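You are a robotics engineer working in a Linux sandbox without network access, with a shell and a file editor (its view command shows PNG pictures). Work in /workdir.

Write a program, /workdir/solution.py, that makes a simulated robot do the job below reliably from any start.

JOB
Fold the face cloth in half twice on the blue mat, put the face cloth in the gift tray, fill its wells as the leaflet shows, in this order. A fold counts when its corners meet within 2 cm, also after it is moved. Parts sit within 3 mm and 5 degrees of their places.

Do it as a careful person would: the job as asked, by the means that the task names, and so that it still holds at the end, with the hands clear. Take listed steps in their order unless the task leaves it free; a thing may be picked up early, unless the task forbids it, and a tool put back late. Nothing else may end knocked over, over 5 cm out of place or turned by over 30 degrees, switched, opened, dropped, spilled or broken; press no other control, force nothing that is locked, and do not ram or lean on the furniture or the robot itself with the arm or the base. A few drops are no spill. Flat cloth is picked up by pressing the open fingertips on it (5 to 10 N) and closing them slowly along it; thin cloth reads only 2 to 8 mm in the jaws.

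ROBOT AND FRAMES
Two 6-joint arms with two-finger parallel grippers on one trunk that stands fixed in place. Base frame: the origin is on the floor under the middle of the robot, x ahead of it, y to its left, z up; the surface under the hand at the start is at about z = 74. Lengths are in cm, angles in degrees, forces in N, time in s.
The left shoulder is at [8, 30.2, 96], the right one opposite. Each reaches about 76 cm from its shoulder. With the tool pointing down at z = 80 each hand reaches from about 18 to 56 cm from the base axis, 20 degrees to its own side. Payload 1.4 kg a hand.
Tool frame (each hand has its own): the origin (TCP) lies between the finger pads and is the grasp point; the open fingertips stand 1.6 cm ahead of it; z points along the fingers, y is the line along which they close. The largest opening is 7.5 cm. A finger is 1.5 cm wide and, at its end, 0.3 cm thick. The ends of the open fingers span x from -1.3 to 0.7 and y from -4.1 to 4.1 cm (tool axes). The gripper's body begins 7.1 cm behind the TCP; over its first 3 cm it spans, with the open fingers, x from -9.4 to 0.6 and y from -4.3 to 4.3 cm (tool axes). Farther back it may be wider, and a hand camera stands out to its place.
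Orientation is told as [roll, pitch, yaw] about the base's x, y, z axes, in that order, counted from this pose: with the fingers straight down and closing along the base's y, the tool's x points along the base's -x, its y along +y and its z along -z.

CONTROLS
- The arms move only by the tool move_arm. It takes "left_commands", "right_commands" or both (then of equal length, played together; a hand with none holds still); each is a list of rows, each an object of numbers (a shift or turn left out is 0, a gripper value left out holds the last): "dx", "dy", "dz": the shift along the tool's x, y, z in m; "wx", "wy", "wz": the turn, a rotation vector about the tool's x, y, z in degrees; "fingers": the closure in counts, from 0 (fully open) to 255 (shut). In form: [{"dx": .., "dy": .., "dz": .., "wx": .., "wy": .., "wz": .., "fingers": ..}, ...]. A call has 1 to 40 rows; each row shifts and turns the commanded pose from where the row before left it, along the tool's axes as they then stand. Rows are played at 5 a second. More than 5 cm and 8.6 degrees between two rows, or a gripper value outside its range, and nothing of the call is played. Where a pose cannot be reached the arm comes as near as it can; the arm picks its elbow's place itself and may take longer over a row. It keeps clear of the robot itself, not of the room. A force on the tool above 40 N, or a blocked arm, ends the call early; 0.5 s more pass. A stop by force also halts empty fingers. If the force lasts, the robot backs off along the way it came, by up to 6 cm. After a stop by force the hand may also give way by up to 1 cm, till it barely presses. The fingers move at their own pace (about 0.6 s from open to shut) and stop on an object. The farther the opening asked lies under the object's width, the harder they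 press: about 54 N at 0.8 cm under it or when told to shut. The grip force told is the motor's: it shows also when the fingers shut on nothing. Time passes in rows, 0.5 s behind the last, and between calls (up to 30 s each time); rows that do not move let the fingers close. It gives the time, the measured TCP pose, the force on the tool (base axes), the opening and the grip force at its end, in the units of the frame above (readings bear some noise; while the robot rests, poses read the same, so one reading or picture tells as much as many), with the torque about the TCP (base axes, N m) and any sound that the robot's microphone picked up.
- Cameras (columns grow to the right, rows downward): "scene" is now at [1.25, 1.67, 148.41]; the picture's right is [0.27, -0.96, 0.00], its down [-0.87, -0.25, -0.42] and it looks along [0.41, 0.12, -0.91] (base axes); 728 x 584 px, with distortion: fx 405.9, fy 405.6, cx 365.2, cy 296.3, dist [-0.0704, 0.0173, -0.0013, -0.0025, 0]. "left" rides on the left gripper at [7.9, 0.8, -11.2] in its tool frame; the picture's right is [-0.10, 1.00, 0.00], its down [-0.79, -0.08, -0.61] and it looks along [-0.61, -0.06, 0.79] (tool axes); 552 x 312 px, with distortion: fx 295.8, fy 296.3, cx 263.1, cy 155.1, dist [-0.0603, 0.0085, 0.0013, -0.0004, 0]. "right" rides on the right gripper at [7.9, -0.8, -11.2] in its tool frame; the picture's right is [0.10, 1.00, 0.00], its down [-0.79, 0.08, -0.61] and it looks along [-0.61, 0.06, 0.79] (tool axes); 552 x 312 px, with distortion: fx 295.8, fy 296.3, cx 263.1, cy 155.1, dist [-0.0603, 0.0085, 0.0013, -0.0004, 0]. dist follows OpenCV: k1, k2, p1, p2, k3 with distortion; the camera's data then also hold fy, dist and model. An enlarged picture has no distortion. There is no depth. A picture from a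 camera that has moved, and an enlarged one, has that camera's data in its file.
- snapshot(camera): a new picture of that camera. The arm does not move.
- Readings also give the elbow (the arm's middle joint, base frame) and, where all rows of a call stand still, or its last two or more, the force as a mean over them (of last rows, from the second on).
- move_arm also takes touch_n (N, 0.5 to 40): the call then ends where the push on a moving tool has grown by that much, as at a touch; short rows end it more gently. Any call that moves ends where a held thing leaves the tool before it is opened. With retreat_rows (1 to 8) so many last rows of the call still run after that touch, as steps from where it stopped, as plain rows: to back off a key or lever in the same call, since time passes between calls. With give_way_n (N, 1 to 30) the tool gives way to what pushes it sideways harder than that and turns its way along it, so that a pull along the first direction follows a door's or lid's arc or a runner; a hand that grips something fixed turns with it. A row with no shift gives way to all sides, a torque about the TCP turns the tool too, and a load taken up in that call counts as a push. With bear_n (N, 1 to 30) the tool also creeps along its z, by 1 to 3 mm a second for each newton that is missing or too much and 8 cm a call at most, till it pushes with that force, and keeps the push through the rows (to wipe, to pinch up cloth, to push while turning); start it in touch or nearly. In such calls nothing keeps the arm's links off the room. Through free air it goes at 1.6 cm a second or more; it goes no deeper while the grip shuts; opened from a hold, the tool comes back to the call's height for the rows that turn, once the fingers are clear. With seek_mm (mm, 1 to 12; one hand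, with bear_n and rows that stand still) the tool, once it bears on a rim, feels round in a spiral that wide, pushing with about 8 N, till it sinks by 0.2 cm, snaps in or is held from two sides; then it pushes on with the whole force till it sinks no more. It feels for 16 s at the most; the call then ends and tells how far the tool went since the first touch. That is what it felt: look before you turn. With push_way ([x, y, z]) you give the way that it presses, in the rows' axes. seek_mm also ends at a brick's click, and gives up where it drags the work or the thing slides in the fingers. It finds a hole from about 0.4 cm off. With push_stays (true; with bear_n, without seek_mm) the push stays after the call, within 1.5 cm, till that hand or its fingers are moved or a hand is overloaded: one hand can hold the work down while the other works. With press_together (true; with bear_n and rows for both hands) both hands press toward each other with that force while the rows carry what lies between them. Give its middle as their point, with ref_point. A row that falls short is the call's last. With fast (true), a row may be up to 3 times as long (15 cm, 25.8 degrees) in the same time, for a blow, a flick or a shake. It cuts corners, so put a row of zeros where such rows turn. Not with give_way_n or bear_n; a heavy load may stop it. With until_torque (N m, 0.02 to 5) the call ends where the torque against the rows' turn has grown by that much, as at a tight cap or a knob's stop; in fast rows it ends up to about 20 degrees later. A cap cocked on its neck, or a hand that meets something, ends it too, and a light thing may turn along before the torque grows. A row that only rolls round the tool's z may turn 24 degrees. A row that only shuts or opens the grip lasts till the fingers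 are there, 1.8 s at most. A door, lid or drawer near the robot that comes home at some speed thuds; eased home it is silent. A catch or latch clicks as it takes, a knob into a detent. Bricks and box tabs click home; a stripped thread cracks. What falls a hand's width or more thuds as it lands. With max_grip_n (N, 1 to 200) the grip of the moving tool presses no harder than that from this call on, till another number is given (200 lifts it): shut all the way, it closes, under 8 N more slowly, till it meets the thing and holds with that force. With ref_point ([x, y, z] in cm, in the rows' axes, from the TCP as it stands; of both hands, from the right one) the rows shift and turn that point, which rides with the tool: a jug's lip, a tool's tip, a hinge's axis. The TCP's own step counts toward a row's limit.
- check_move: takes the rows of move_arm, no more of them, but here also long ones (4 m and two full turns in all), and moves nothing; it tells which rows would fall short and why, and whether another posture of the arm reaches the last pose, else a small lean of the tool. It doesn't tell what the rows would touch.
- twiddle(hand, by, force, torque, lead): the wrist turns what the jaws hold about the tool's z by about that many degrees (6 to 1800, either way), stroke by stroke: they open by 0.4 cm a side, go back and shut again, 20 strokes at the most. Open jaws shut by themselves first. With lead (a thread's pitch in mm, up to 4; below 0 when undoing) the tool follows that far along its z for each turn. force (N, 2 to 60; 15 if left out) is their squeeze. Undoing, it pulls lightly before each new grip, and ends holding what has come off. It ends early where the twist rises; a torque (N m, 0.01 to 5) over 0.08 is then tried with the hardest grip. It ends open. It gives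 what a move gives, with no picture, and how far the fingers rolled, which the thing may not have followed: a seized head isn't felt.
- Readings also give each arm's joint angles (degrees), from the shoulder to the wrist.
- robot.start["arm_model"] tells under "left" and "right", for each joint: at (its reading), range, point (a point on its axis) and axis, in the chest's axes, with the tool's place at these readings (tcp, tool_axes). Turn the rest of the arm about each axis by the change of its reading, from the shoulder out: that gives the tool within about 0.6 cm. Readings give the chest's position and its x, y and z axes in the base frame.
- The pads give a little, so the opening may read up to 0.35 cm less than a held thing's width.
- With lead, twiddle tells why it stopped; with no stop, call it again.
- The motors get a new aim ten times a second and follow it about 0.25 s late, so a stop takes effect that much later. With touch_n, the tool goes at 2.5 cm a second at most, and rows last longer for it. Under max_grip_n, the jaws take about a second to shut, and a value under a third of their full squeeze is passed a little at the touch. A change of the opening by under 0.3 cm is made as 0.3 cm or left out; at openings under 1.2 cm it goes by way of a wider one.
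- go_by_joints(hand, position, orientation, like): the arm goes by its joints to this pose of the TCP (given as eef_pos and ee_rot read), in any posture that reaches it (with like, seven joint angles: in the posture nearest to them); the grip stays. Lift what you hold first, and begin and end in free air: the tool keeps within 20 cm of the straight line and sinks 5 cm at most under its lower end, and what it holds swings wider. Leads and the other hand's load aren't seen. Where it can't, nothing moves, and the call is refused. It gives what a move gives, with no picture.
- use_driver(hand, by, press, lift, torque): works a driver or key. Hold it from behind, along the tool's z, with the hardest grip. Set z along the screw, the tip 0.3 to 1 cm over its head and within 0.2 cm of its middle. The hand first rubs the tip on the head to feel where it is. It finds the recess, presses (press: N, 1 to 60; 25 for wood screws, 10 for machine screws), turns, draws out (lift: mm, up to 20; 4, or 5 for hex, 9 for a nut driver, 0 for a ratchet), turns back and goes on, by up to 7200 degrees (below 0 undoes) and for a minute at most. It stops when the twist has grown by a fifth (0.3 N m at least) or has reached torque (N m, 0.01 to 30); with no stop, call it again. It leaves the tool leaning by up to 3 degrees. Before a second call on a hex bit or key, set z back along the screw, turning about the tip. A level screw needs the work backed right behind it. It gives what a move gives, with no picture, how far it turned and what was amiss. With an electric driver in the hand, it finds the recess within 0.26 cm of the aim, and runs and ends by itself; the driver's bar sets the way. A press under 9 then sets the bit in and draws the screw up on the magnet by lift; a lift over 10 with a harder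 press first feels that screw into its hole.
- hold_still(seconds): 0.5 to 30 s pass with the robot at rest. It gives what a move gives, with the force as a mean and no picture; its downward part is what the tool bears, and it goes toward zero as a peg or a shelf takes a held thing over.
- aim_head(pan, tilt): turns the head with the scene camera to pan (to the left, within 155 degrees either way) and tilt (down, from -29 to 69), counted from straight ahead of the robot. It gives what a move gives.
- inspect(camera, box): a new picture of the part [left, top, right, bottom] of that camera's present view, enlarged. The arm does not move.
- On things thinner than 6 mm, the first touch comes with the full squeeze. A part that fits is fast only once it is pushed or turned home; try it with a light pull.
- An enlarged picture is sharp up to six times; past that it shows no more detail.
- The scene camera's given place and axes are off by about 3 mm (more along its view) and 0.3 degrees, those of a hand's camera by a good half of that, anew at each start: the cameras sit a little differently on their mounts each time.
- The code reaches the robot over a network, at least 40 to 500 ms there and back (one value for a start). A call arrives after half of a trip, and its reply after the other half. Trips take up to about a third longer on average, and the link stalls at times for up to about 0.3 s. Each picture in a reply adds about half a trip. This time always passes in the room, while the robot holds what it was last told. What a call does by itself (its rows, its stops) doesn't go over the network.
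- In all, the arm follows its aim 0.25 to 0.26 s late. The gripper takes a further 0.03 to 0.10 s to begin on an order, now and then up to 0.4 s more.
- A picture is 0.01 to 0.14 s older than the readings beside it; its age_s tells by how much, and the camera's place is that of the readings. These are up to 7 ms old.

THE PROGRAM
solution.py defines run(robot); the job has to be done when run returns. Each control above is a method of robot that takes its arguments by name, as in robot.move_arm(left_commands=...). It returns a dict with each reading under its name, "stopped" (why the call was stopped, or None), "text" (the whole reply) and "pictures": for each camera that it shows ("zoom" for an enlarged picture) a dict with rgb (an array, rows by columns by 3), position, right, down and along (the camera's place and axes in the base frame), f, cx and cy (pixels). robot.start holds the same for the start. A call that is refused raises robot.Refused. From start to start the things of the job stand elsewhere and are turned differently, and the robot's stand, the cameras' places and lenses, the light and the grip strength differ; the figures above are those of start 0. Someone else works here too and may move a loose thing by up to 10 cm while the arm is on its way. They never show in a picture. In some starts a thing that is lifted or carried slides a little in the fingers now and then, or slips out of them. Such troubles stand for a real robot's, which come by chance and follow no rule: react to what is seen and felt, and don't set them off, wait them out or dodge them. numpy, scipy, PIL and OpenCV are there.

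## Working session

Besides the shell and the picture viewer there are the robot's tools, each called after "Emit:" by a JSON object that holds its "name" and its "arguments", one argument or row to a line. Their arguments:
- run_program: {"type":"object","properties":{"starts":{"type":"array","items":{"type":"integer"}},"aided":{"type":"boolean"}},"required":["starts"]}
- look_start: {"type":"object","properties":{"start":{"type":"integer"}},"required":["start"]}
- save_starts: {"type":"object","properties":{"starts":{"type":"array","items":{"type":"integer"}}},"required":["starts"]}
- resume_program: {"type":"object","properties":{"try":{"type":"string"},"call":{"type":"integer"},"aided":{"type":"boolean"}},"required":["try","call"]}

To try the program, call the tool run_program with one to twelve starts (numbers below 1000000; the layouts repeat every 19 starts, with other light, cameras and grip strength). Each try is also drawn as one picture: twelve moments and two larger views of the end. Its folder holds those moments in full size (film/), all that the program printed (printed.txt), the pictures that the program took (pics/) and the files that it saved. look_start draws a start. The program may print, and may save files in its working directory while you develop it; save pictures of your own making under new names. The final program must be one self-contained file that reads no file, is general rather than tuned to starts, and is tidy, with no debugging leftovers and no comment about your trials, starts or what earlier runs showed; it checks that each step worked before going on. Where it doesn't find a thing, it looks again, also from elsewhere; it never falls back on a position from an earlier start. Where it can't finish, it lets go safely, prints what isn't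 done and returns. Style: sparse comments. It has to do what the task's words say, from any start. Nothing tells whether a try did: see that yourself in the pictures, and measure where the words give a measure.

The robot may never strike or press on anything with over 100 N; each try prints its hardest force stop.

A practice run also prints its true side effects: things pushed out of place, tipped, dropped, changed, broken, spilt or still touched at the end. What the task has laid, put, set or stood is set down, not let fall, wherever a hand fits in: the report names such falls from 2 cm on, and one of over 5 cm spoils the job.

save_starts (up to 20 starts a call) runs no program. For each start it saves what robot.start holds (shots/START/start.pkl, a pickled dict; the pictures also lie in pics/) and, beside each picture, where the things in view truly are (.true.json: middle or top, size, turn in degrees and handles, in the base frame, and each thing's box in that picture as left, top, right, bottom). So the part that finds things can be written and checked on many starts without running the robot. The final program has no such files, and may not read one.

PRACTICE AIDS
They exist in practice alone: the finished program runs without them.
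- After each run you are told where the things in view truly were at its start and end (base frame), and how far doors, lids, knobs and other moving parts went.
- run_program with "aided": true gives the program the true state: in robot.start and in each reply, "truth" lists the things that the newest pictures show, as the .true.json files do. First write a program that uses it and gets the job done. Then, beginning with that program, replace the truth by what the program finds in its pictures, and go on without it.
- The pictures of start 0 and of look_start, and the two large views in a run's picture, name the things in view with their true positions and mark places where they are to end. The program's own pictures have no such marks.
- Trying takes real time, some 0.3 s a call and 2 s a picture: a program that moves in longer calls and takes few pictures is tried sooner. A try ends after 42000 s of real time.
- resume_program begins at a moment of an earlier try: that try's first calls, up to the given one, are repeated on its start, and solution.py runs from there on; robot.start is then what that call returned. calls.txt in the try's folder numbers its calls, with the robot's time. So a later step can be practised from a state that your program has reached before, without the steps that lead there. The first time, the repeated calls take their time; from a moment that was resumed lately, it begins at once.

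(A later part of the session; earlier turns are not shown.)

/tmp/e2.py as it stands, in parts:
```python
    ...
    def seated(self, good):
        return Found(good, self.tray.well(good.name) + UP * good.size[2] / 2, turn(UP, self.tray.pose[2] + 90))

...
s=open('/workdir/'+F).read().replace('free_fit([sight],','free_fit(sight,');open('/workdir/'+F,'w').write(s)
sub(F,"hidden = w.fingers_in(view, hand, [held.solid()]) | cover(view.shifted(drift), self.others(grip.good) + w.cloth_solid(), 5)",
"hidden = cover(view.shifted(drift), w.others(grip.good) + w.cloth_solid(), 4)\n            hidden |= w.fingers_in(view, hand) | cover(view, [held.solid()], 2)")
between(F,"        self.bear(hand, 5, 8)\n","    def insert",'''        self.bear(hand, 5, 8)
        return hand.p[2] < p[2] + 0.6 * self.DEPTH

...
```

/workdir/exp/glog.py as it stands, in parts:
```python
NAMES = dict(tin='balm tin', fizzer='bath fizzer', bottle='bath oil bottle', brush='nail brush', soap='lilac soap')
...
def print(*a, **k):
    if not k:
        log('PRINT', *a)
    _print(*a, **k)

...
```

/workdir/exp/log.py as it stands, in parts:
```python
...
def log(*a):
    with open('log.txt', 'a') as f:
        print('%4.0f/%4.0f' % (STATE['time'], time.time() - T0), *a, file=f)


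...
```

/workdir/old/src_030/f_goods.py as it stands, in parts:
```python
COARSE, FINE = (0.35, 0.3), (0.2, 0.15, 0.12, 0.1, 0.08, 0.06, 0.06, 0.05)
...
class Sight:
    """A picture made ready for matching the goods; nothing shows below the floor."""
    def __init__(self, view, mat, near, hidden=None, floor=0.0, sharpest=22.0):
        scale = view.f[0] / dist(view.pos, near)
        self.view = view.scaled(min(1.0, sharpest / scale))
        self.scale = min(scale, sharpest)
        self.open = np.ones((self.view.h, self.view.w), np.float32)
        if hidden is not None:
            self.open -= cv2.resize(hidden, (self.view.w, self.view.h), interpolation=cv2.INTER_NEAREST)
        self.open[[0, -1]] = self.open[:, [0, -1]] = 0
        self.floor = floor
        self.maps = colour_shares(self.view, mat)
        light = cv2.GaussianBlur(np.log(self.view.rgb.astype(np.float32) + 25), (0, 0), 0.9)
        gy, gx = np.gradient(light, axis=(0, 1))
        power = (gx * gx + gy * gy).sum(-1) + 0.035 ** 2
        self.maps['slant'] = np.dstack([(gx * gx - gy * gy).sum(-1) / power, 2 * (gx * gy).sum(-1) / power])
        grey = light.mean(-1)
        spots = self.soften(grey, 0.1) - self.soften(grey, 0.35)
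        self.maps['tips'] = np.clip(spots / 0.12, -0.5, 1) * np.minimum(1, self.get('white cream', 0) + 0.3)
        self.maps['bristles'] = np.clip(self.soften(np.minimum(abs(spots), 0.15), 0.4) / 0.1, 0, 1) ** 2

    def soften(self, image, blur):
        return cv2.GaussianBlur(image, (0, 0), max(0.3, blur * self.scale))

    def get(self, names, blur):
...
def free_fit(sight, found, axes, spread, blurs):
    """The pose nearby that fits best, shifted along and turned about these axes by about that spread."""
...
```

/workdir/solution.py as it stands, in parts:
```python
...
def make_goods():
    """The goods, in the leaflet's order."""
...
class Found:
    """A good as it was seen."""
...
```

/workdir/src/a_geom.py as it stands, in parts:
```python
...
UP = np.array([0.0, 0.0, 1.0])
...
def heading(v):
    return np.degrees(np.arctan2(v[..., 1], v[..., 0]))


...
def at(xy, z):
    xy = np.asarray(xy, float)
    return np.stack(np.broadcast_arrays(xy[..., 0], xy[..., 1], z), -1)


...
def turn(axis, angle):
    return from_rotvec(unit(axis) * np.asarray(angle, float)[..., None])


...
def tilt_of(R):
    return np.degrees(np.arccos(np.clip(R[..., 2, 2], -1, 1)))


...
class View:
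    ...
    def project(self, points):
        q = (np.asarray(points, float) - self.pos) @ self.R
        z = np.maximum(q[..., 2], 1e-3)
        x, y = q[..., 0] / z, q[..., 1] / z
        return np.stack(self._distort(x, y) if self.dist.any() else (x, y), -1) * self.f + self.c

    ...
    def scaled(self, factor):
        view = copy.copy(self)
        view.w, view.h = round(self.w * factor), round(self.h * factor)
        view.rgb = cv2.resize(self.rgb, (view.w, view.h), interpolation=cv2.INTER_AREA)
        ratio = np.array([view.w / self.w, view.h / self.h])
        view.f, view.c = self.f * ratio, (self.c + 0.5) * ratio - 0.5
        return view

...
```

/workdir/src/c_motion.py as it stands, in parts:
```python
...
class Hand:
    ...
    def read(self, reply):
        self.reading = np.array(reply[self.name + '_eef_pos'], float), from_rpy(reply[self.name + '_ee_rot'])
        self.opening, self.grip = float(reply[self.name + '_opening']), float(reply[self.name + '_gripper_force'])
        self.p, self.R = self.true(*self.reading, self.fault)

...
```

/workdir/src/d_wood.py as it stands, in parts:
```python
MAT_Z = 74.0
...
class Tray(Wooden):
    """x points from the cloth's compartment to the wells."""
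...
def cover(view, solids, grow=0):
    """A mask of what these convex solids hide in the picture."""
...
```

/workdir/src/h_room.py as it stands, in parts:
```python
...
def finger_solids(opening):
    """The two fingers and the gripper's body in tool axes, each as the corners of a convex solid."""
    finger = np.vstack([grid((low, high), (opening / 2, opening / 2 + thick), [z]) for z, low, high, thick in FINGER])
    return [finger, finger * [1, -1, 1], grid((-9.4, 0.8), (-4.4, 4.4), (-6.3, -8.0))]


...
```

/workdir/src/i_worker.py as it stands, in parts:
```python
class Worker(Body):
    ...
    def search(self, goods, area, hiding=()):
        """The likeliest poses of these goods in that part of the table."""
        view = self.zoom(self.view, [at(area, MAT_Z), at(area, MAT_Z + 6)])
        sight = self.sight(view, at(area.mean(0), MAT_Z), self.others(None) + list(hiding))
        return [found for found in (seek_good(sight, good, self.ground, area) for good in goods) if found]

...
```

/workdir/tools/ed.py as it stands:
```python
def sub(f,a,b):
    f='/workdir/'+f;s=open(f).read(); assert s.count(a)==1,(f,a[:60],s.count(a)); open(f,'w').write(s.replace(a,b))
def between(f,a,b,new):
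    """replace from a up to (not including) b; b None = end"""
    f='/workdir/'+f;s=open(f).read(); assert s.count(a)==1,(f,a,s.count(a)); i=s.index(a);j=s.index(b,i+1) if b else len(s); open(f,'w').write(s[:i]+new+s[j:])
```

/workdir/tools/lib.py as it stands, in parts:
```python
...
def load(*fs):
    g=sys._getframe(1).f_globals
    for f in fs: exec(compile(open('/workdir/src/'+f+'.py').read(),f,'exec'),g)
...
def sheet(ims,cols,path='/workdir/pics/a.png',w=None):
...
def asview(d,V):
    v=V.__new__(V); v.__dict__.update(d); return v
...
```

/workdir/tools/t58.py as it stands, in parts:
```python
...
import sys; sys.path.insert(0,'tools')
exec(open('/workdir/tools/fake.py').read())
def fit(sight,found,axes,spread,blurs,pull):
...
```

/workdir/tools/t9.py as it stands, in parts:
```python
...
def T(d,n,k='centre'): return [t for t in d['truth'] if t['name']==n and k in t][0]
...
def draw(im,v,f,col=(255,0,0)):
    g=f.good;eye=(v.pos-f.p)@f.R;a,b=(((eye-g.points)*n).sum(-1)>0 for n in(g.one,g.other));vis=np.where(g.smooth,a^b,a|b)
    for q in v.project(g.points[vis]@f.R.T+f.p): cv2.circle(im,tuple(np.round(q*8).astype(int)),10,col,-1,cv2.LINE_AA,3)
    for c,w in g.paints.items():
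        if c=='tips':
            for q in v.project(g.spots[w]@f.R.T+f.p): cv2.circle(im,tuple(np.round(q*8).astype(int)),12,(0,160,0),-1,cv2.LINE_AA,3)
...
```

View /workdir/pics/a.png

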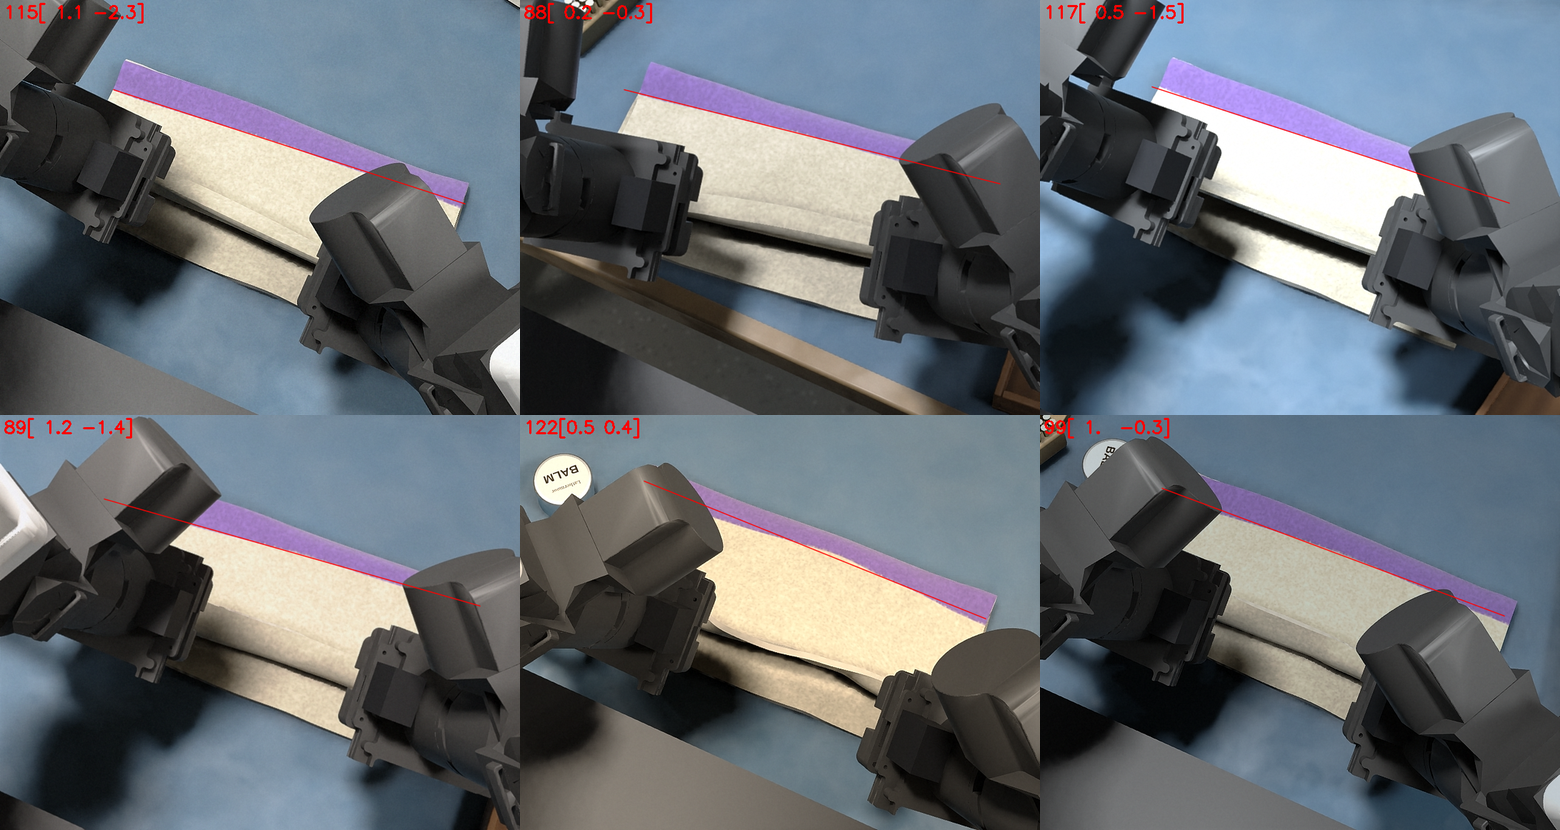

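```bash
cd /workdir && cat > tools/t59.py <<'EOF'
"""depth test of each insertion try against the truth"""
import sys,re,numpy as np
SEAT=dict(tin=75.9,fizzer=76.1,bottle=78.3,brush=76.2,soap=76.8)
V=lambda s:np.array([float(x) for x in s.split()])
rows=[]
for r in sys.argv[1:]:
    L=open(r+'/log.txt').read().split('\n')
    for k,l in enumerate(L):
        if 'AIM' not in l: continue
        m=re.search(r'AIM (\w+) (\w+) lean (\S+) w \S+ \[(.*)\]',l);b=[x for x in L[:k] if re.search(r'\dr +[lr]\[',x)][-1];a=L[k+1]
        g=lambda x:re.search(r' [lr]\[([-\d. ]+)\] e\[([-\d ]+)\] Fz(\S+) o\S+ \[([-\d. ]+)\]',x)
        B,A=g(b),g(a)
        if not A or not B: continue
        dz=V(A[1])[2]-(V(B[1])[2]-V(B[2])[2]/10-1.78);up=V(A[4])[2]-SEAT[m[1]]
        rows.append((up>.5,m[1],int(m[3]),dz,up,A[3],m[4],r[5:]))
for name in SEAT:
    print(name,'IN ',' '.join('%.1f/%d'%(x[3],x[2]) for x in sorted(rows,key=lambda x:x[3]) if x[1]==name and not x[0]))
    print(name,'OUT',' '.join('%.1f/%d(%.1f [%s])'%(x[3],x[2],x[4],x[6]) for x in sorted(rows,key=lambda x:x[3]) if x[1]==name and x[0]))
EOF
python3 tools/t59.py data/r026_* data/r029_*; grep -h " seat " data/r026_*/log.txt data/r029_*/log.txt | sed -E 's#^ *[0-9]+/ *[0-9]+ +seat ##; s/ \[[-0-9. ]+ ([0-9.]+) *\] t/ z\1 t/; s/ y[-0-9.]+//; s/ WELL.*//' | sort | awk '{printf "%s | ", $0; if (NR%2==0) print ""}'
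```

```text
tin IN  -0.4/20 -0.1/30 -0.0/40 0.1/10 0.2/10 0.2/10
tin OUT 
fizzer IN  -0.2/30 -0.1/20 -0.0/30 0.1/10 0.1/30 0.2/10
fizzer OUT 
bottle IN  -0.1/20 -0.1/30 -0.0/30 -0.0/20 0.1/10 0.2/10
bottle OUT 
brush IN  0.1/20 0.2/20
brush OUT 0.4/10(1.3 [-4.  1.]) 0.6/10(0.6 [ 1. -1.]) 0.6/10(1.3 [-3.  1.]) 0.6/10(0.6 [0. 1.]) 0.7/10(1.4 [-2. -2.])
soap IN  -0.0/10 -0.0/30 0.1/30 0.1/10 1.2/30 1.3/30 1.3/30 1.3/30 1.3/30
soap OUT 1.2/10(1.2 [1. 2.])
bottle in 1.27 free 1.28 d[ 4  0 -5] t1 z78.3 t0 | bottle in 1.30 free 1.31 d[ 3  0 -4] t1 z78.3 t0 | 
bottle in 1.30 free 1.33 d[ 6 -1 -6] t2 z78.3 t0 | bottle in 1.31 free 1.33 d[ 4  0 -6] t1 z78.3 t0 | 
bottle in 1.31 free 1.33 d[ 4 -1 -8] t0 z78.3 t0 | bottle in 1.32 free 1.33 d[ 7  0 -9] t1 z78.3 t0 | 
bottle in 1.32 free 1.35 d[ 1 -1 -6] t1 z78.3 t0 | bottle in 1.32 free 1.35 d[ 5  0 -5] t1 z78.3 t0 | 
bottle in 1.33 free 1.33 d[ 3 -2 -5] t1 z78.3 t0 | bottle in 1.33 free 1.35 d[ 2 -2 -4] t1 z78.3 t0 | 
bottle in 1.33 free 1.35 d[ 3 -1 -3] t2 z78.3 t0 | bottle in 1.34 free 1.34 d[ 1  0 -5] t1 z78.3 t0 | 
bottle in 1.34 free 1.35 d[ 1  0 -3] t1 z78.3 t0 | bottle in 1.34 free 1.35 d[ 2 -2 -2] t1 z78.3 t0 | 
bottle in 1.34 free 1.36 d[ 2 -1 -5] t1 z78.3 t0 | bottle in 1.34 free 1.37 d[ 0 -2 -2] t1 z78.3 t0 | 
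bottle in 1.35 free 1.36 d[ 0  0 -3] t0 z78.3 t0 | bottle in 1.35 free 1.36 d[ 3  0 -6] t0 z78.3 t0 | 
bottle in 1.35 free 1.37 d[ 2  1 -1] t1 z78.3 t0 | bottle in 1.35 free 1.37 d[ 5  0 -6] t1 z78.3 t0 | 
bottle in 1.36 free 1.37 d[ 2  0 -2] t1 z78.3 t0 | brush in 1.08 free 1.29 d[ 4 -6 -3] t13 z76.8 t10 | 
brush in 1.13 free 1.27 d[10  1 -6] t8 z77.4 t0 | brush in 1.15 free 1.32 d[ 11   0 -11] t19 z77.4 t0 | 
brush in 1.16 free 1.15 d[ 5 -5 -8] t10 z76.2 t0 | brush in 1.18 free 1.30 d[  4  -5 -13] t16 z76.2 t0 | 
brush in 1.23 free 1.31 d[  3  -4 -12] t12 z76.2 t0 | brush in 1.24 free 1.32 d[  6  -1 -11] t13 z76.8 t10 | 
brush in 1.24 free 1.33 d[  5  -2 -11] t16 z76.8 t10 | brush in 1.26 free 1.31 d[  3  -2 -11] t13 z76.2 t0 | 
brush in 1.27 free 1.33 d[  4  -1 -11] t10 z76.2 t0 | brush in 1.28 free 1.26 d[ 4 -3 -8] t6 z76.2 t0 | 
brush in 1.29 free 1.32 d[ 2 -2 -5] t5 z76.2 t0 | brush in 1.30 free 1.36 d[ 1 -4 -8] t7 z76.2 t0 | 
brush in 1.33 free 1.16 d[ 4 -1 -7] t4 z76.2 t0 | brush in 1.33 free 1.33 d[ 1 -1 -1] t1 z76.2 t0 | 
brush in 1.34 free 1.34 d[  1  -3 -11] t17 z76.2 t0 | brush in 1.35 free 1.35 d[ 1 -1 -4] t4 z76.2 t0 | 
brush in 1.36 free 1.36 d[ 0 -1  0] t1 z76.2 t0 | brush in 1.36 free 1.37 d[ 0 -2  0] t2 z76.2 t0 | 
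brush in 1.36 free 1.37 d[ 0 -2  0] t3 z76.2 t0 | brush in 1.36 free 1.37 d[ 1 -1 -1] t1 z76.2 t0 | 
fizzer in 1.16 free 1.19 d[0 1 1] t7 z76.6 t91 | fizzer in 1.36 free 1.37 d[ 4 -1 -5] t3 z76.1 t0 | 
fizzer in 1.37 free 1.37 d[ 4  0 -4] t3 z76.1 t0 | fizzer in 1.37 free 1.37 d[0 0 0] t3 z76.1 t0 | 
fizzer in 1.37 free 1.38 d[ 0 -1  1] t3 z76.1 t0 | fizzer in 1.38 free 1.39 d[-1  0  0] t2 z76.1 t0 | 
fizzer in 1.38 free 1.39 d[-1 -1  1] t2 z76.1 t0 | fizzer in 1.38 free 1.39 d[0 0 1] t3 z76.1 t0 | 
fizzer in 1.38 free 1.40 d[-1 -1  1] t3 z76.1 t0 | fizzer in 1.38 free 1.40 d[-2  0  0] t2 z76.1 t0 | 
fizzer in 1.38 free 1.40 d[-2  0  0] t2 z76.1 t0 | fizzer in 1.38 free 1.40 d[-2  1  0] t2 z76.1 t0 | 
fizzer in 1.38 free 1.40 d[-2  1  1] t3 z76.1 t0 | fizzer in 1.39 free 1.39 d[0 0 1] t3 z76.1 t0 | 
fizzer in 1.39 free 1.40 d[ 0 -1  1] t3 z76.1 t0 | fizzer in 1.39 free 1.40 d[-1  0  1] t2 z76.1 t0 | 
fizzer in 1.39 free 1.40 d[-1  0  1] t2 z76.1 t0 | fizzer in 1.39 free 1.40 d[-1  0  1] t2 z76.1 t0 | 
fizzer in 1.39 free 1.40 d[0 0 1] t2 z76.1 t0 | fizzer in 1.39 free 1.40 d[1 0 1] t2 z76.1 t0 | 
fizzer in 1.39 free 1.40 d[1 0 1] t2 z76.1 t0 | soap in 1.24 free 1.30 d[1 1 3] t7 z76.8 t0 | 
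soap in 1.25 free 1.31 d[ 5  1 -2] t8 z76.8 t0 | soap in 1.25 free 1.32 d[ 5  0 -2] t9 z76.8 t0 | 
soap in 1.29 free 1.33 d[ 3  0 -2] t4 z76.8 t0 | soap in 1.29 free 1.34 d[ 5 -2 -3] t5 z76.8 t180 | 
soap in 1.31 free 1.35 d[ 4 -1 -3] t6 z76.8 t0 | soap in 1.31 free 1.36 d[-1  1  5] t5 z76.8 t0 | 
soap in 1.32 free 1.35 d[-1  0  5] t6 z76.8 t0 | tin in 1.35 free 1.37 d[-1  0  0] t1 z75.9 t0 | 
tin in 1.35 free 1.37 d[-2  0  1] t1 z75.9 t0 | tin in 1.36 free 1.37 d[-1  0  1] t0 z75.9 t0 | 
tin in 1.36 free 1.37 d[-1 -1  2] t2 z75.9 t0 | tin in 1.36 free 1.38 d[ 2 -2  0] t2 z75.9 t0 | 
tin in 1.36 free 1.38 d[ 2 -2 -1] t2 z75.9 t0 | tin in 1.36 free 1.38 d[-1  1  0] t1 z75.9 t0 | 
tin in 1.36 free 1.38 d[-1 -2  0] t2 z75.9 t0 | tin in 1.36 free 1.38 d[-1 -3  0] t2 z75.9 t0 | 
tin in 1.36 free 1.38 d[-2  0 -1] t1 z75.9 t0 | tin in 1.36 free 1.38 d[-2  1  0] t2 z75.9 t0 | 
tin in 1.36 free 1.38 d[-2 -2  1] t1 z75.9 t0 | tin in 1.36 free 1.38 d[0 0 0] t2 z75.9 t0 | 
tin in 1.36 free 1.38 d[0 1 0] t2 z75.9 t0 | tin in 1.36 free 1.38 d[1 0 0] t2 z75.9 t0 | 
tin in 1.37 free 1.37 d[ 0 -1  1] t1 z75.9 t0 | tin in 1.37 free 1.38 d[ 0 -1  0] t1 z75.9 t0 | 
tin in 1.37 free 1.38 d[ 0 -1  1] t2 z75.9 t0 | tin in 1.37 free 1.38 d[ 0 -1  1] t2 z75.9 t0 | 
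tin in 1.37 free 1.38 d[-1 -2  0] t1 z75.9 t0 | tin in 1.37 free 1.38 d[0 1 0] t2 z75.9 t0 | 
```

```bash
cd /workdir && grep -h "AIM" data/r029_*/log.txt data/r026_*/log.txt | sed -E 's#^ *[0-9]+/ *[0-9]+ +AIM ##; s/ w [0-9.]+//; s/right lean //' | sort | awk '{printf "%s | ", $0; if (NR%4==0) print ""}'; cat > tools/t60.py <<'EOF'
"""brush seat pictures with the seated model"""
exec(open('/workdir/tools/fake.py').read())
G={g.name:g for g in make_goods()};ims=[]
for f in sorted(glob.glob('data/r02[69]_*/g*_seat.pkl')):
    d=pickle.load(open(f,'rb'))
    if d['name']!='brush': continue
    t=d['truth'][NAMES['brush']];v=asview(d['view'],View);im=v.rgb.copy();S=seated(G['brush'],Tray(d['tray']))
    k=3;im=cv2.resize(im,None,fx=k,fy=k,interpolation=cv2.INTER_CUBIC);draw(im,v.scaled(k),Found(G['brush'],*d['before']))
    c=v.scaled(k).project(S.p).astype(int);im=im[max(0,c[1]-170):c[1]+170,max(0,c[0]-280):c[0]+280].copy()
    cv2.putText(im,'%s z%.1f t%d'%(f[8:16],t['centre'][2],t['tilt']),(5,25),0,.8,(255,0,0),2);ims.append((t['centre'][2],im))
ims.sort(key=lambda x:-x[0]);sheet([x[1] for x in ims[:5]+ims[5::3][:4]],3)
EOF
python3 tools/t60.py
```

```text
bottle 10 [-0.  0.] | bottle left lean 10 [-3.  2.] | bottle left lean 20 [-0.  1.] | bottle left lean 20 [-2.  0.] | 
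bottle left lean 30 [-1.  1.] | bottle left lean 30 [-2.  0.] | brush 10 [ 1. -1.] | brush 10 [-2. -2.] | 
brush 10 [0. 1.] | brush left lean 10 [-3.  1.] | brush left lean 10 [-4.  1.] | brush left lean 20 [1. 1.] | 
brush left lean 20 [1. 1.] | fizzer 10 [-0.  0.] | fizzer 10 [0. 0.] | fizzer 30 [-0. -1.] | 
fizzer left lean 20 [-1.  1.] | fizzer left lean 30 [ 0. -0.] | fizzer left lean 30 [-2. -0.] | soap 10 [ 1. -0.] | 
soap left lean 10 [-1.  0.] | soap left lean 10 [1. 2.] | soap left lean 30 [ 1. -1.] | soap left lean 30 [-1.  1.] | 
soap left lean 30 [-1. -0.] | soap left lean 30 [2. 0.] | soap left lean 30 [4. 1.] | soap left lean 30 [4. 1.] | 
soap left lean 30 [4. 2.] | tin 10 [-2.  0.] | tin 10 [-2.  1.] | tin left lean 10 [-2.  1.] | 
tin left lean 20 [-3.  0.] | tin left lean 30 [-0. -0.] | tin left lean 40 [-0. -3.] | 
```

View /workdir/pics/a.png

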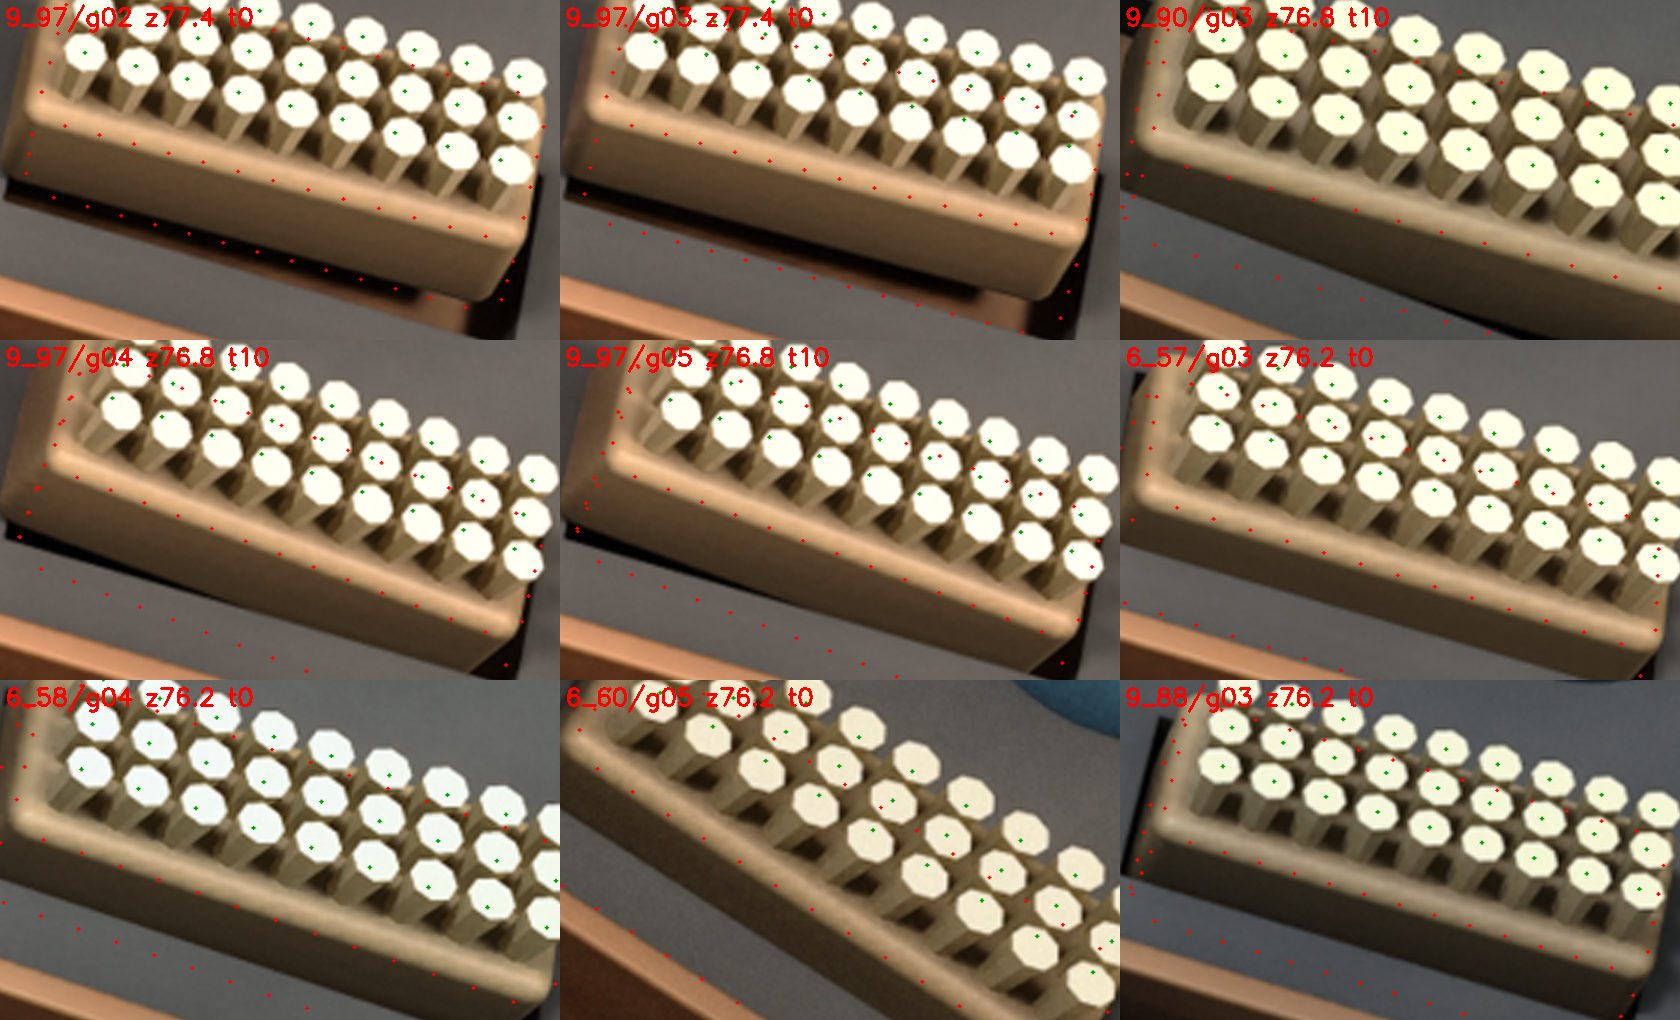

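```bash
cd /workdir && cat > tools/t61.py <<'EOF'
"""brush fits: in the hand and in the seat"""
exec(open('/workdir/tools/fake.py').read())
G={g.name:g for g in make_goods()};B=G['brush'];E=[];ims=[]
if 'f' in sys.argv[1]:
  for r in sorted(glob.glob('data/r02[69]_*')):
    last=None
    for f in sorted(glob.glob(r+'/g*_feel.pkl')+glob.glob(r+'/g*_pick.pkl')):
        if 'pick' in f: last=None;continue
        d=pickle.load(open(f,'rb'))
        if d['name']!='brush': continue
        t=d['truth'][NAMES[d['name']]];tr=d['truth']['gift tray'];c=np.array(t['centre'])+at(d['tray'][:2]-np.array(tr['centre'][:2]),0)
        v=asview(d['view'],View);p,R=d['p'],d['R'];S=Sight(v,d['mat'],d['before'][0],cover(v,[s@R.T+p for s in finger_solids(d['o'])],4));A=turn(UP,heading(-R[:,0]))
        if last is None: last=R.T@(d['before'][0]-p),R.T@d['before'][1]
        b=Found(B,p+R@last[0],R@last[1]);s=free_fit(S,b,R,np.array(eval(sys.argv[2])),FINE);last=R.T@(s.p-p),R.T@s.R
        e=10*(s.p-c)@A;E.append(e);print(r[8:],f[-13:-9],'lean %.0f'%tilt_of(-R),(10*(b.p-c)@A).round().astype(int),e.round().astype(int),'t%d/%d s%.2f'%(tilt_of(s.R),t['tilt'],s.score),end=' | ' if len(E)%2 else '\n')
        im=cv2.resize(v.rgb,None,fx=2,fy=2,interpolation=cv2.INTER_CUBIC);draw(im,v.scaled(2),s);c=v.scaled(2).project(s.p).astype(int);ims.append(im[max(0,c[1]-170):c[1]+170,c[0]-100:c[0]+100])
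  E=np.array(E);print('\nmedian',np.median(E,0),'sd',E.std(0));sheet(ims[::2][:16],8)
if 's' in sys.argv[1]:
  out=[]
  for f in sorted(glob.glob('data/r02[69]_*/g*_seat.pkl')):
    d=pickle.load(open(f,'rb'))
    if d['name']!='brush': continue
    t=d['truth'][NAMES['brush']];v=asview(d['view'],View);seat=seated(B,Tray(d['tray']));S=Sight(v,d['mat'],seat.p,None,MAT_Z+Tray.FOAM)
    a=free_fit(S,seat,seat.R,np.array([0.1,0.1,0.03,0.5,0.5,1.5]),FINE);b=free_fit(S,seat,seat.R,np.array([0.5,0.5,0.5,8,8,8]),COARSE+FINE)
    out.append('z%.1f t%2d in %.2f %s free %.2f %s t%d'%(t['centre'][2],t['tilt'],a.score,(10*(a.p-seat.p)).round().astype(int),b.score,(10*(b.p-seat.p)).round().astype(int),tilt_of(b.R)))
  print('\n'.join(sorted(out)))
EOF
python3 - <<'EOF'
exec(open('/workdir/tools/ed.py').read())
sub('src/f_goods.py',"""        self.maps['tips'] = np.clip(spots / 0.12, -0.5, 1) * np.minimum(1, self.get('white cream', 0) + 0.3)
""","""        dots = self.soften(grey, 0.14) - self.soften(grey, 0.3)
        dots /= np.maximum(ndi.maximum_filter(dots, 1 + 2 * int(0.25 * self.scale)), 0.06)
        self.maps['tips'] = (dots * abs(dots)).clip(-0.5) * np.minimum(1, self.get('white cream', 0) + 0.3)
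""")
EOF
python3 tools/t61.py fs '[.15,.08,.25,.2,.4,.3]'
```

```text
6_57 g027 lean 10 [0 0 2] [-1  1  0] t0/3 s1.05 | 6_57 g030 lean 10 [ 2  1 -3] [0 1 3] t1/0 s1.23
6_57 g032 lean 9 [1 1 3] [2 1 0] t0/0 s1.22 | 6_58 g026 lean 10 [ 0  5 -1] [ 1  4 -2] t0/2 s1.14
6_58 g029 lean 9 [ 4  1 -2] [2 1 1] t0/1 s1.16 | 6_58 g031 lean 10 [2 1 0] [2 1 0] t0/1 s1.13
6_59 g053 lean 10 [ 0 -1  1] [-1  1  4] t0/1 s1.07 | 6_59 g055 lean 10 [0 2 4] [-1  2  6] t0/1 s1.09
6_59 g057 lean 10 [-7  2  3] [-5  2  4] t0/11 s1.01 | 6_59 g060 lean 10 [ 5 -1  3] [ 2 -1  4] t0/0 s1.12
6_59 g062 lean 10 [ 2 -2  2] [ 3 -2  3] t0/0 s1.10 | 6_60 g034 lean 10 [-3  4  0] [ 1  3 -4] t0/1 s1.04
6_60 g037 lean 10 [ 3 -1 -4] [1 0 0] t0/1 s1.14 | 6_60 g039 lean 9 [1 0 0] [1 0 0] t0/0 s1.12
6_62 g028 lean 40 [-1  0  0] [ 1 -1 -1] t0/1 s0.73 | 6_62 g030 lean 26 [ 3 -2  0] [-1 -2  4] t12/14 s1.08
9_88 g026 lean 20 [3 1 0] [3 1 2] t0/1 s1.12 | 9_88 g028 lean 20 [ 2 -2  2] [ 3 -1  3] t0/1 s1.11
9_89 g033 lean 10 [-2  2 -2] [ 1  0 -4] t0/1 s1.06 | 9_89 g036 lean 10 [ 5  0 -5] [1 0 1] t0/0 s1.16
9_89 g038 lean 10 [1 1 1] [1 0 1] t0/1 s1.18 | 9_90 g032 lean 10 [ 1  0 -1] [ 1  0 -2] t0/1 s1.18
9_90 g035 lean 9 [ 3  0 -5] [ 3  1 -7] t1/1 s1.15 | 9_90 g037 lean 11 [ 2  2 -7] [ 2  2 -7] t0/2 s1.15
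9_91 g024 lean 20 [ 1  0 -5] [1 2 0] t0/1 s1.18 | 9_91 g026 lean 20 [3 3 3] [2 2 0] t0/2 s1.18
9_97 g024 lean 10 [1 0 1] [ 4  0 -4] t1/1 s1.06 | 9_97 g026 lean 10 [ 3 -1 -5] [ 3 -1 -4] t2/1 s1.09
9_97 g042 lean 10 [ 1  1 -1] [ 4  1 -4] t1/2 s1.08 | 9_97 g044 lean 10 [ 4  1 -5] [ 3  1 -5] t1/2 s1.10
9_99 g028 lean 10 [-5  0 -1] [-4  0 -1] t0/1 s1.06 | 9_99 g031 lean 10 [ 5  0 -3] [1 0 3] t1/1 s1.11
9_99 g033 lean 10 [0 0 3] [2 1 0] t0/1 s1.10 | 
median [1.2 0.5 0.1] sd [1.9 1.2 3.1]
z76.2 t 0 in 1.10 [0 1 0] free 1.23 [  3  -6 -12] t16
z76.2 t 0 in 1.13 [0 1 0] free 1.14 [ 5 -2  1] t15
z76.2 t 0 in 1.16 [-1  0 -1] free 1.25 [  3  -4 -12] t11
z76.2 t 0 in 1.25 [0 0 0] free 1.31 [ 2 -1 -4] t5
z76.2 t 0 in 1.25 [0 0 0] free 1.32 [ 2 -2 -4] t4
z76.2 t 0 in 1.26 [-1  0  0] free 1.23 [ 3 -2 -8] t5
z76.2 t 0 in 1.26 [-1  0  0] free 1.24 [ 1 -3 -9] t14
z76.2 t 0 in 1.27 [-3 -2 -1] free 1.36 [ 0 -3 -6] t6
z76.2 t 0 in 1.33 [ 1 -1  0] free 1.33 [ 1 -1 -1] t0
z76.2 t 0 in 1.33 [ 1 -1  0] free 1.33 [ 1 -1 -1] t0
z76.2 t 0 in 1.34 [0 0 0] free 1.34 [ 2 -1 -5] t2
z76.2 t 0 in 1.35 [ 0 -1  0] free 1.36 [ 0 -1  0] t2
z76.2 t 0 in 1.35 [ 0 -1  0] free 1.37 [ 0 -1  0] t2
z76.2 t 0 in 1.35 [ 0 -2  0] free 1.37 [ 0 -2  0] t1
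z76.2 t 0 in 1.35 [ 0 -2  0] free 1.37 [ 0 -2  0] t2
z76.2 t 0 in 1.35 [0 0 0] free 1.34 [ 1  0 -3] t1
z76.8 t10 in 1.02 [ 3 -1 -1] free 1.24 [ 6 -7 -5] t12
z76.8 t10 in 1.18 [ 3 -2 -1] free 1.24 [  7  -3 -12] t12
z76.8 t10 in 1.18 [ 3 -2 -1] free 1.28 [  6  -3 -11] t11
z77.4 t 0 in 1.11 [0 2 0] free 1.29 [6 2 2] t4
z77.4 t 0 in 1.12 [0 2 0] free 1.32 [6 2 3] t3
```

View /workdir/pics/a.png

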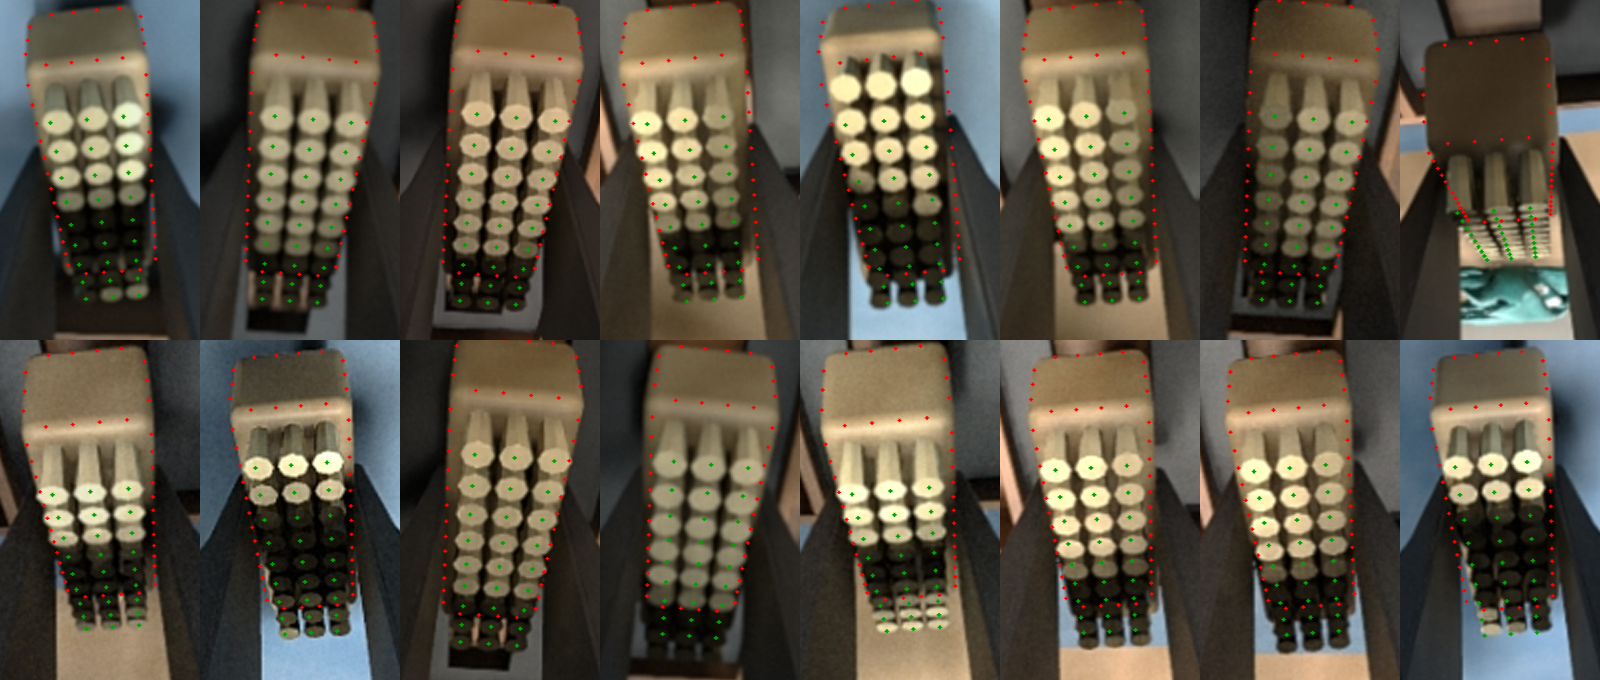

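```bash
cd /workdir && sed -n 1,223p src/d_wood.py
```

```text
MAT_Z = 74.0
WOOD, LIGHT = np.eye(2)


def rectangle(half, centre=(0, 0)):
    return np.array([[-1, -1], [1, -1], [1, 1], [-1, 1]]) * np.array(half, float) + centre


def circle(radius, centre=(0, 0), n=24):
    a = np.linspace(0, 2 * np.pi, n, endpoint=False)
    return np.c_[np.cos(a), np.sin(a)] * radius + centre


def along(polygon, gap=0.6):
    """Points on an anticlockwise polygon's sides, with the outward normals."""
    points, normals = [], []
    for a, b in zip(polygon, np.roll(polygon, -1, 0)):
        n = max(1, int(dist(a, b) / gap))
        points.append(a + (b - a) * ((np.arange(n) + 0.5) / n)[:, None])
        normals.append(np.tile(unit([b[1] - a[1], a[0] - b[0]]), (n, 1)))
    return np.vstack(points), np.vstack(normals)


def outside_by(polygon, points):
    """How far points lie outside an anticlockwise convex polygon; below zero within."""
    sides = np.roll(polygon, -1, 0) - polygon
    sides = sides / np.maximum(np.linalg.norm(sides, axis=1), 1e-9)[:, None]
    d = np.asarray(points, float)[..., None, :2] - polygon
    return (d[..., 0] * sides[:, 1] - d[..., 1] * sides[:, 0]).max(-1)


def sample(image, px):
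    px = np.asarray(px, np.float32)
    flat = px.reshape(-1, px.shape[-2], 2)
    out = cv2.remap(image, flat[..., 0], flat[..., 1], cv2.INTER_LINEAR, borderMode=cv2.BORDER_REPLICATE)
    return out.reshape(px.shape[:-1] + image.shape[2:])


class Wooden:
    """A wooden thing on the mat, known by the edges where its wood ends."""

    def __init__(self, pose):
        self.pose = np.array(pose, float)

    def world(self, points, pose=None):
        x, y, yaw = self.pose if pose is None else pose
        return np.asarray(points, float) @ turn(UP, yaw).T + [x, y, MAT_Z]

    def local(self, points):
        return (np.asarray(points, float) - [*self.pose[:2], MAT_Z]) @ turn(UP, self.pose[2])

    def box(self):
        return np.vstack([self.world(np.c_[self.OUTLINE, np.full(4, z)]) for z in (0, self.HEIGHT)])

    def edges(self, eye):
        """The edges seen from eye, in own axes: points, the way in which the tone falls, and which tone that is."""
        p, n = along(self.OUTLINE, self.GAP)
        return at(p, self.HEIGHT), at(n, 0), np.tile(WOOD, (len(p), 1))

    def tones(self, view, blur):
        """Two pictures: one in which this wood is lighter than what borders on it, and the plain lightness."""
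        r, b = view.rgb[..., 0].astype(np.float32), view.rgb[..., 2].astype(np.float32)
        both = cv2.GaussianBlur(np.dstack([r - self.BLUE * b, 0.35 * (r + b)]), (0, 0), blur)
        return both / (cv2.GaussianBlur(r + b, (0, 0), 4 + 2 * blur)[..., None] + 40)


class Board(Wooden):
    OUTLINE, HEIGHT, GAP, BLUE = rectangle((9.5, 13.5)), 0.9, 0.4, 0.3


class Tray(Wooden):
    """x points from the cloth's compartment to the wells."""
    OUTLINE, HEIGHT, GAP, BLUE = rectangle((16.5, 10.0)), 2.8, 0.8, 1.0
    FLOOR, FOAM = 0.52, 1.68
    COMPARTMENT = np.array([-6.5, 0.0, FLOOR])
    INLAY = rectangle((6.25, 9.5), (9.75, 0))
    WELLS = {'tin': circle(2.45, (12.72, 0.2)), 'fizzer': circle(2.05, (12.72, -6.11)),
             'bottle': circle(1.75, (12.72, 6.22)), 'brush': rectangle((1.45, 3.75), (6.6, -4.6)),
             'soap': rectangle((1.35, 3.35), (6.6, 4.8))}

    def well(self, name):
        return self.world(at(self.WELLS[name].mean(0), self.FLOOR))

    def solids(self):
        walls = [rectangle((16.5, 0.3), (0, 9.7 * s)) for s in (-1, 1)] + [rectangle((0.3, 10), (u, 0)) for u in (-16.2, 3.2, 16.2)]
        parts = [at(wall, self.HEIGHT) for wall in walls] + [at(self.INLAY, self.FOAM), at(self.OUTLINE, self.FLOOR)]
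        return [self.world(part) for part in parts]

    def edges(self, eye):
        def depth_in(hole, points, z):
            """How far inside the hole the sight lines to these points cross that level."""
            return -outside_by(hole, eye[:2] + (points[:, :2] - eye[:2]) * (z - eye[2]) / (points[:, 2:] - eye[2]))

        def add(p, n, tone, seen):
            found.append((p[seen], at(n, 0)[seen], np.tile(tone, (seen.sum(), 1))))
        found = [super().edges(eye)]
        p, n, _ = found[0]
        add(at(p, 0), n, WOOD, dot(eye - p, n) > 0.2 * eye[2])
        p, n = along(self.INLAY)
        brim = at(p, self.HEIGHT)
        depth = depth_in(self.INLAY, brim, self.FOAM)
        add(brim, -n, WOOD, depth > 0.03)
        add(brim, -n, LIGHT, depth < -0.12)
        for well in self.WELLS.values():
            p, n = along(well, 0.35)
            floor, rim = at(p, self.FLOOR), at(p, self.FOAM)
            clear, depth = depth_in(self.INLAY, rim, self.HEIGHT) > 0.15, depth_in(well, rim, self.FLOOR)
            add(floor, n, WOOD, (depth_in(well, floor, self.FOAM) > 0.03) & (depth_in(self.INLAY, floor, self.HEIGHT) > 0.15))
            add(rim, n, WOOD, clear & (depth > 0.03))
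            add(rim, -n, LIGHT, clear & (depth < -0.2))
        return [np.vstack(part) for part in zip(*found)]


def edge_normals(view, points, outward):
    px = view.project(points)
    t = view.project(points + 0.01 * np.cross(UP, outward)) - px
    n = np.c_[-t[:, 1], t[:, 0]] / np.maximum(np.linalg.norm(t, axis=1), 1e-9)[:, None]
    return px, n


def edge_hits(view, tones, points, outward, which, reach, hidden=None):
    """Where the edge truly is near each of its points: pixels, normals, which were found, and which are in sight."""
    px, n = edge_normals(view, points, outward)
    s = np.arange(-reach - 1, reach + 1.01, 0.5)
    fall = -np.gradient(dot(sample(tones, px[:, None] + n[:, None] * s[:, None]), which[:, None]), axis=1)
    k = (fall * (1 - 0.3 * (s / s[-1]) ** 2))[:, 1:-1].argmax(1) + 1
    a, b, c = (fall[np.arange(len(k)), k + i] for i in (-1, 0, 1))
    shift = 0.5 * (a - c) / np.minimum(a - 2 * b + c, -1e-9)
    hit = px + n * (s[k] + 0.5 * np.clip(shift, -1, 1))[:, None]
    seen = view.holds(points, 4)
    if hidden is not None:
        seen &= sample(hidden, px[None])[0] == 0
    return hit, n, seen & (b > 0.011) & (abs(shift) < 1), seen


def robust_fit(misses, x, prior, tolerance):
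    """The x, of about the prior's size, with the least misses, outliers aside; its covariance; the misses left."""
    off = misses(x)
    slopes = np.stack([misses(x + step) - off for step in 0.01 * np.eye(len(x))]) / 0.01
    for _ in range(8):
        weighted = slopes / (1 + (off / max(tolerance, 0.7)) ** 2)
        covariance = np.linalg.inv(weighted @ slopes.T + np.diag(prior ** -2.0))
        x = x - covariance @ (weighted @ off + x / prior ** 2)
        off = misses(x)
    return x, covariance, off


def search_wooden(view, kind, hidden, known=None):
    """The best pose for such a thing near the known one, or else anywhere on the table."""
    cell, low = 0.5, np.array([5.0, -55.0])
    places = grid(low[0] + cell * np.arange(160), low[1] + cell * np.arange(300)).reshape(160, 300, 2)
    model, px = kind([0, 0, 0]), view.project(at(places, MAT_Z + kind.HEIGHT / 2))
    plan = cv2.GaussianBlur(sample(model.tones(view, 0.8)[..., 0].copy(), px), (0, 0), 1)
    slopes = [np.clip(-4 * np.gradient(plan, axis=a), -0.15, 0.15) * (sample(hidden, px) == 0) for a in (0, 1)]
    p, n, _ = model.edges(np.array([0, 0, 1e3]))
    found = []
    for yaw in np.arange(-90, 90, 3) + (known.pose[2] if known else 0):
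        R = turn(UP, yaw)
        cells = np.round((p @ R.T)[:, :2] / cell).astype(int) + 42
        score = -1e3 * (dist(places, known.pose[:2]) > 16) if known else 0
        for a in (0, 1):
            kernel = np.zeros((85, 85), np.float32)
            np.add.at(kernel, tuple(cells.T), (n @ R.T)[:, a])
            score = score + cv2.filter2D(slopes[a], -1, kernel, borderType=cv2.BORDER_CONSTANT)
        found.append((score.max(), *places.reshape(-1, 2)[score.argmax()], yaw))
    tries = [kind([x, y, yaw + flip]) for _, x, y, yaw in sorted(found)[-4:] for flip in ((0,) if known else (0, 180))]
    return max(tries, key=lambda thing: fit_wooden(view, thing, (5, 4, 3, 2), hidden))


def fit_wooden(view, thing, reaches, hidden=None):
    """Moves the thing onto its edges in the picture; gives the share of those in sight that was found."""
    tones, x = thing.tones(view, 0.8), np.r_[thing.pose, 1.0]
    for reach in reaches:
        p, n, which = thing.edges(thing.local(view.pos))
        hit, normal, ok, seen = edge_hits(view, tones, thing.world(p * x[3]), n @ turn(UP, x[2]).T, which, reach, hidden)
        if ok.sum() < 20:
            return 0.0

        def misses(x):
            off = view.project(thing.world(p[ok] * x[3], x[:3])) - hit[ok]
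            return np.r_[(off * normal[ok]).sum(1), 300 * (x[3] - 1)]
        x = least_squares(misses, x, loss='soft_l1' if reach > 3 else 'cauchy', max_nfev=30).x
        if dist(x[:2], thing.pose[:2]) > 5:
            return 0.0
        thing.pose = x[:3]
    return (abs(misses(x)) < 1.5).sum() / max(seen.sum(), 0.3 * len(p))


def place_camera(view, thing, hidden, prior):
    """The turn and shift, of about that size, that lay a camera's picture on the thing's edges, with their covariance."""
    p, n, which = thing.edges(thing.local(view.pos))
    keep = view.holds(thing.world(p), -30)
    p, n, which = thing.world(p[keep]), n[keep] @ turn(UP, thing.pose[2]).T, which[keep]
    if len(p) < 30:
        return None
    rough, prior = prior[0] > 1, np.repeat(prior, 3)
    steps = np.linspace(-1.3, 1.3, 13) if rough else np.linspace(-2, 2, 9)
    tries = np.roll(np.pad(grid(steps, steps, steps), ((0, 0), (0, 3))), 0 if rough else 3, 1) * prior
    px = view.project((p - view.pos - tries[:, None, 3:]) @ from_rotvec(tries[:, :3]) + view.pos)
    soft, sharp, normal = thing.tones(view, 2.0), thing.tones(view, 0.8), edge_normals(view, p, n)[1]
    gain = dot(sample(soft, px - 4 * normal) - sample(soft, px + 4 * normal), which).clip(-0.12, 0.12)
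    x = tries[(gain * (sample(hidden, px) == 0)).sum(1).argmax()]
    for reach in (12, 8) * rough + (6, 4, 3, 2):
        hit, normal, ok, seen = edge_hits(view.shifted(x), sharp, p, n, which, reach, hidden)
        x, covariance, off = robust_fit(lambda x: dot(view.shifted(x).project(p[ok]) - hit[ok], normal[ok]), x, prior, reach / 4)
    agree = (abs(off) < 1.2).sum()
    return (x, covariance) if agree > max(0.55 * seen.sum(), 60 if rough else 25) else None


def cover(view, solids, grow=0):
    """A mask of what these convex solids hide in the picture."""
    mask = np.zeros((view.h, view.w), np.uint8)
    for solid in solids:
        depth = (solid - view.pos) @ view.R[:, 2] - 3
        front, behind = solid[depth > 0], solid[depth <= 0]
        share = depth[depth > 0, None] / (depth[depth > 0, None] - depth[depth <= 0])
        cut = front[:, None] + (behind - front[:, None]) * share[..., None]
        if len(front):
            px = view.project(np.vstack([front, cut.reshape(-1, 3)]))
            cv2.fillConvexPoly(mask, cv2.convexHull(np.round(px * 8).astype(np.int32)), 1, shift=3)
    return cv2.dilate(mask, np.ones((2 * grow + 1,) * 2, np.uint8)) if grow else mask
```

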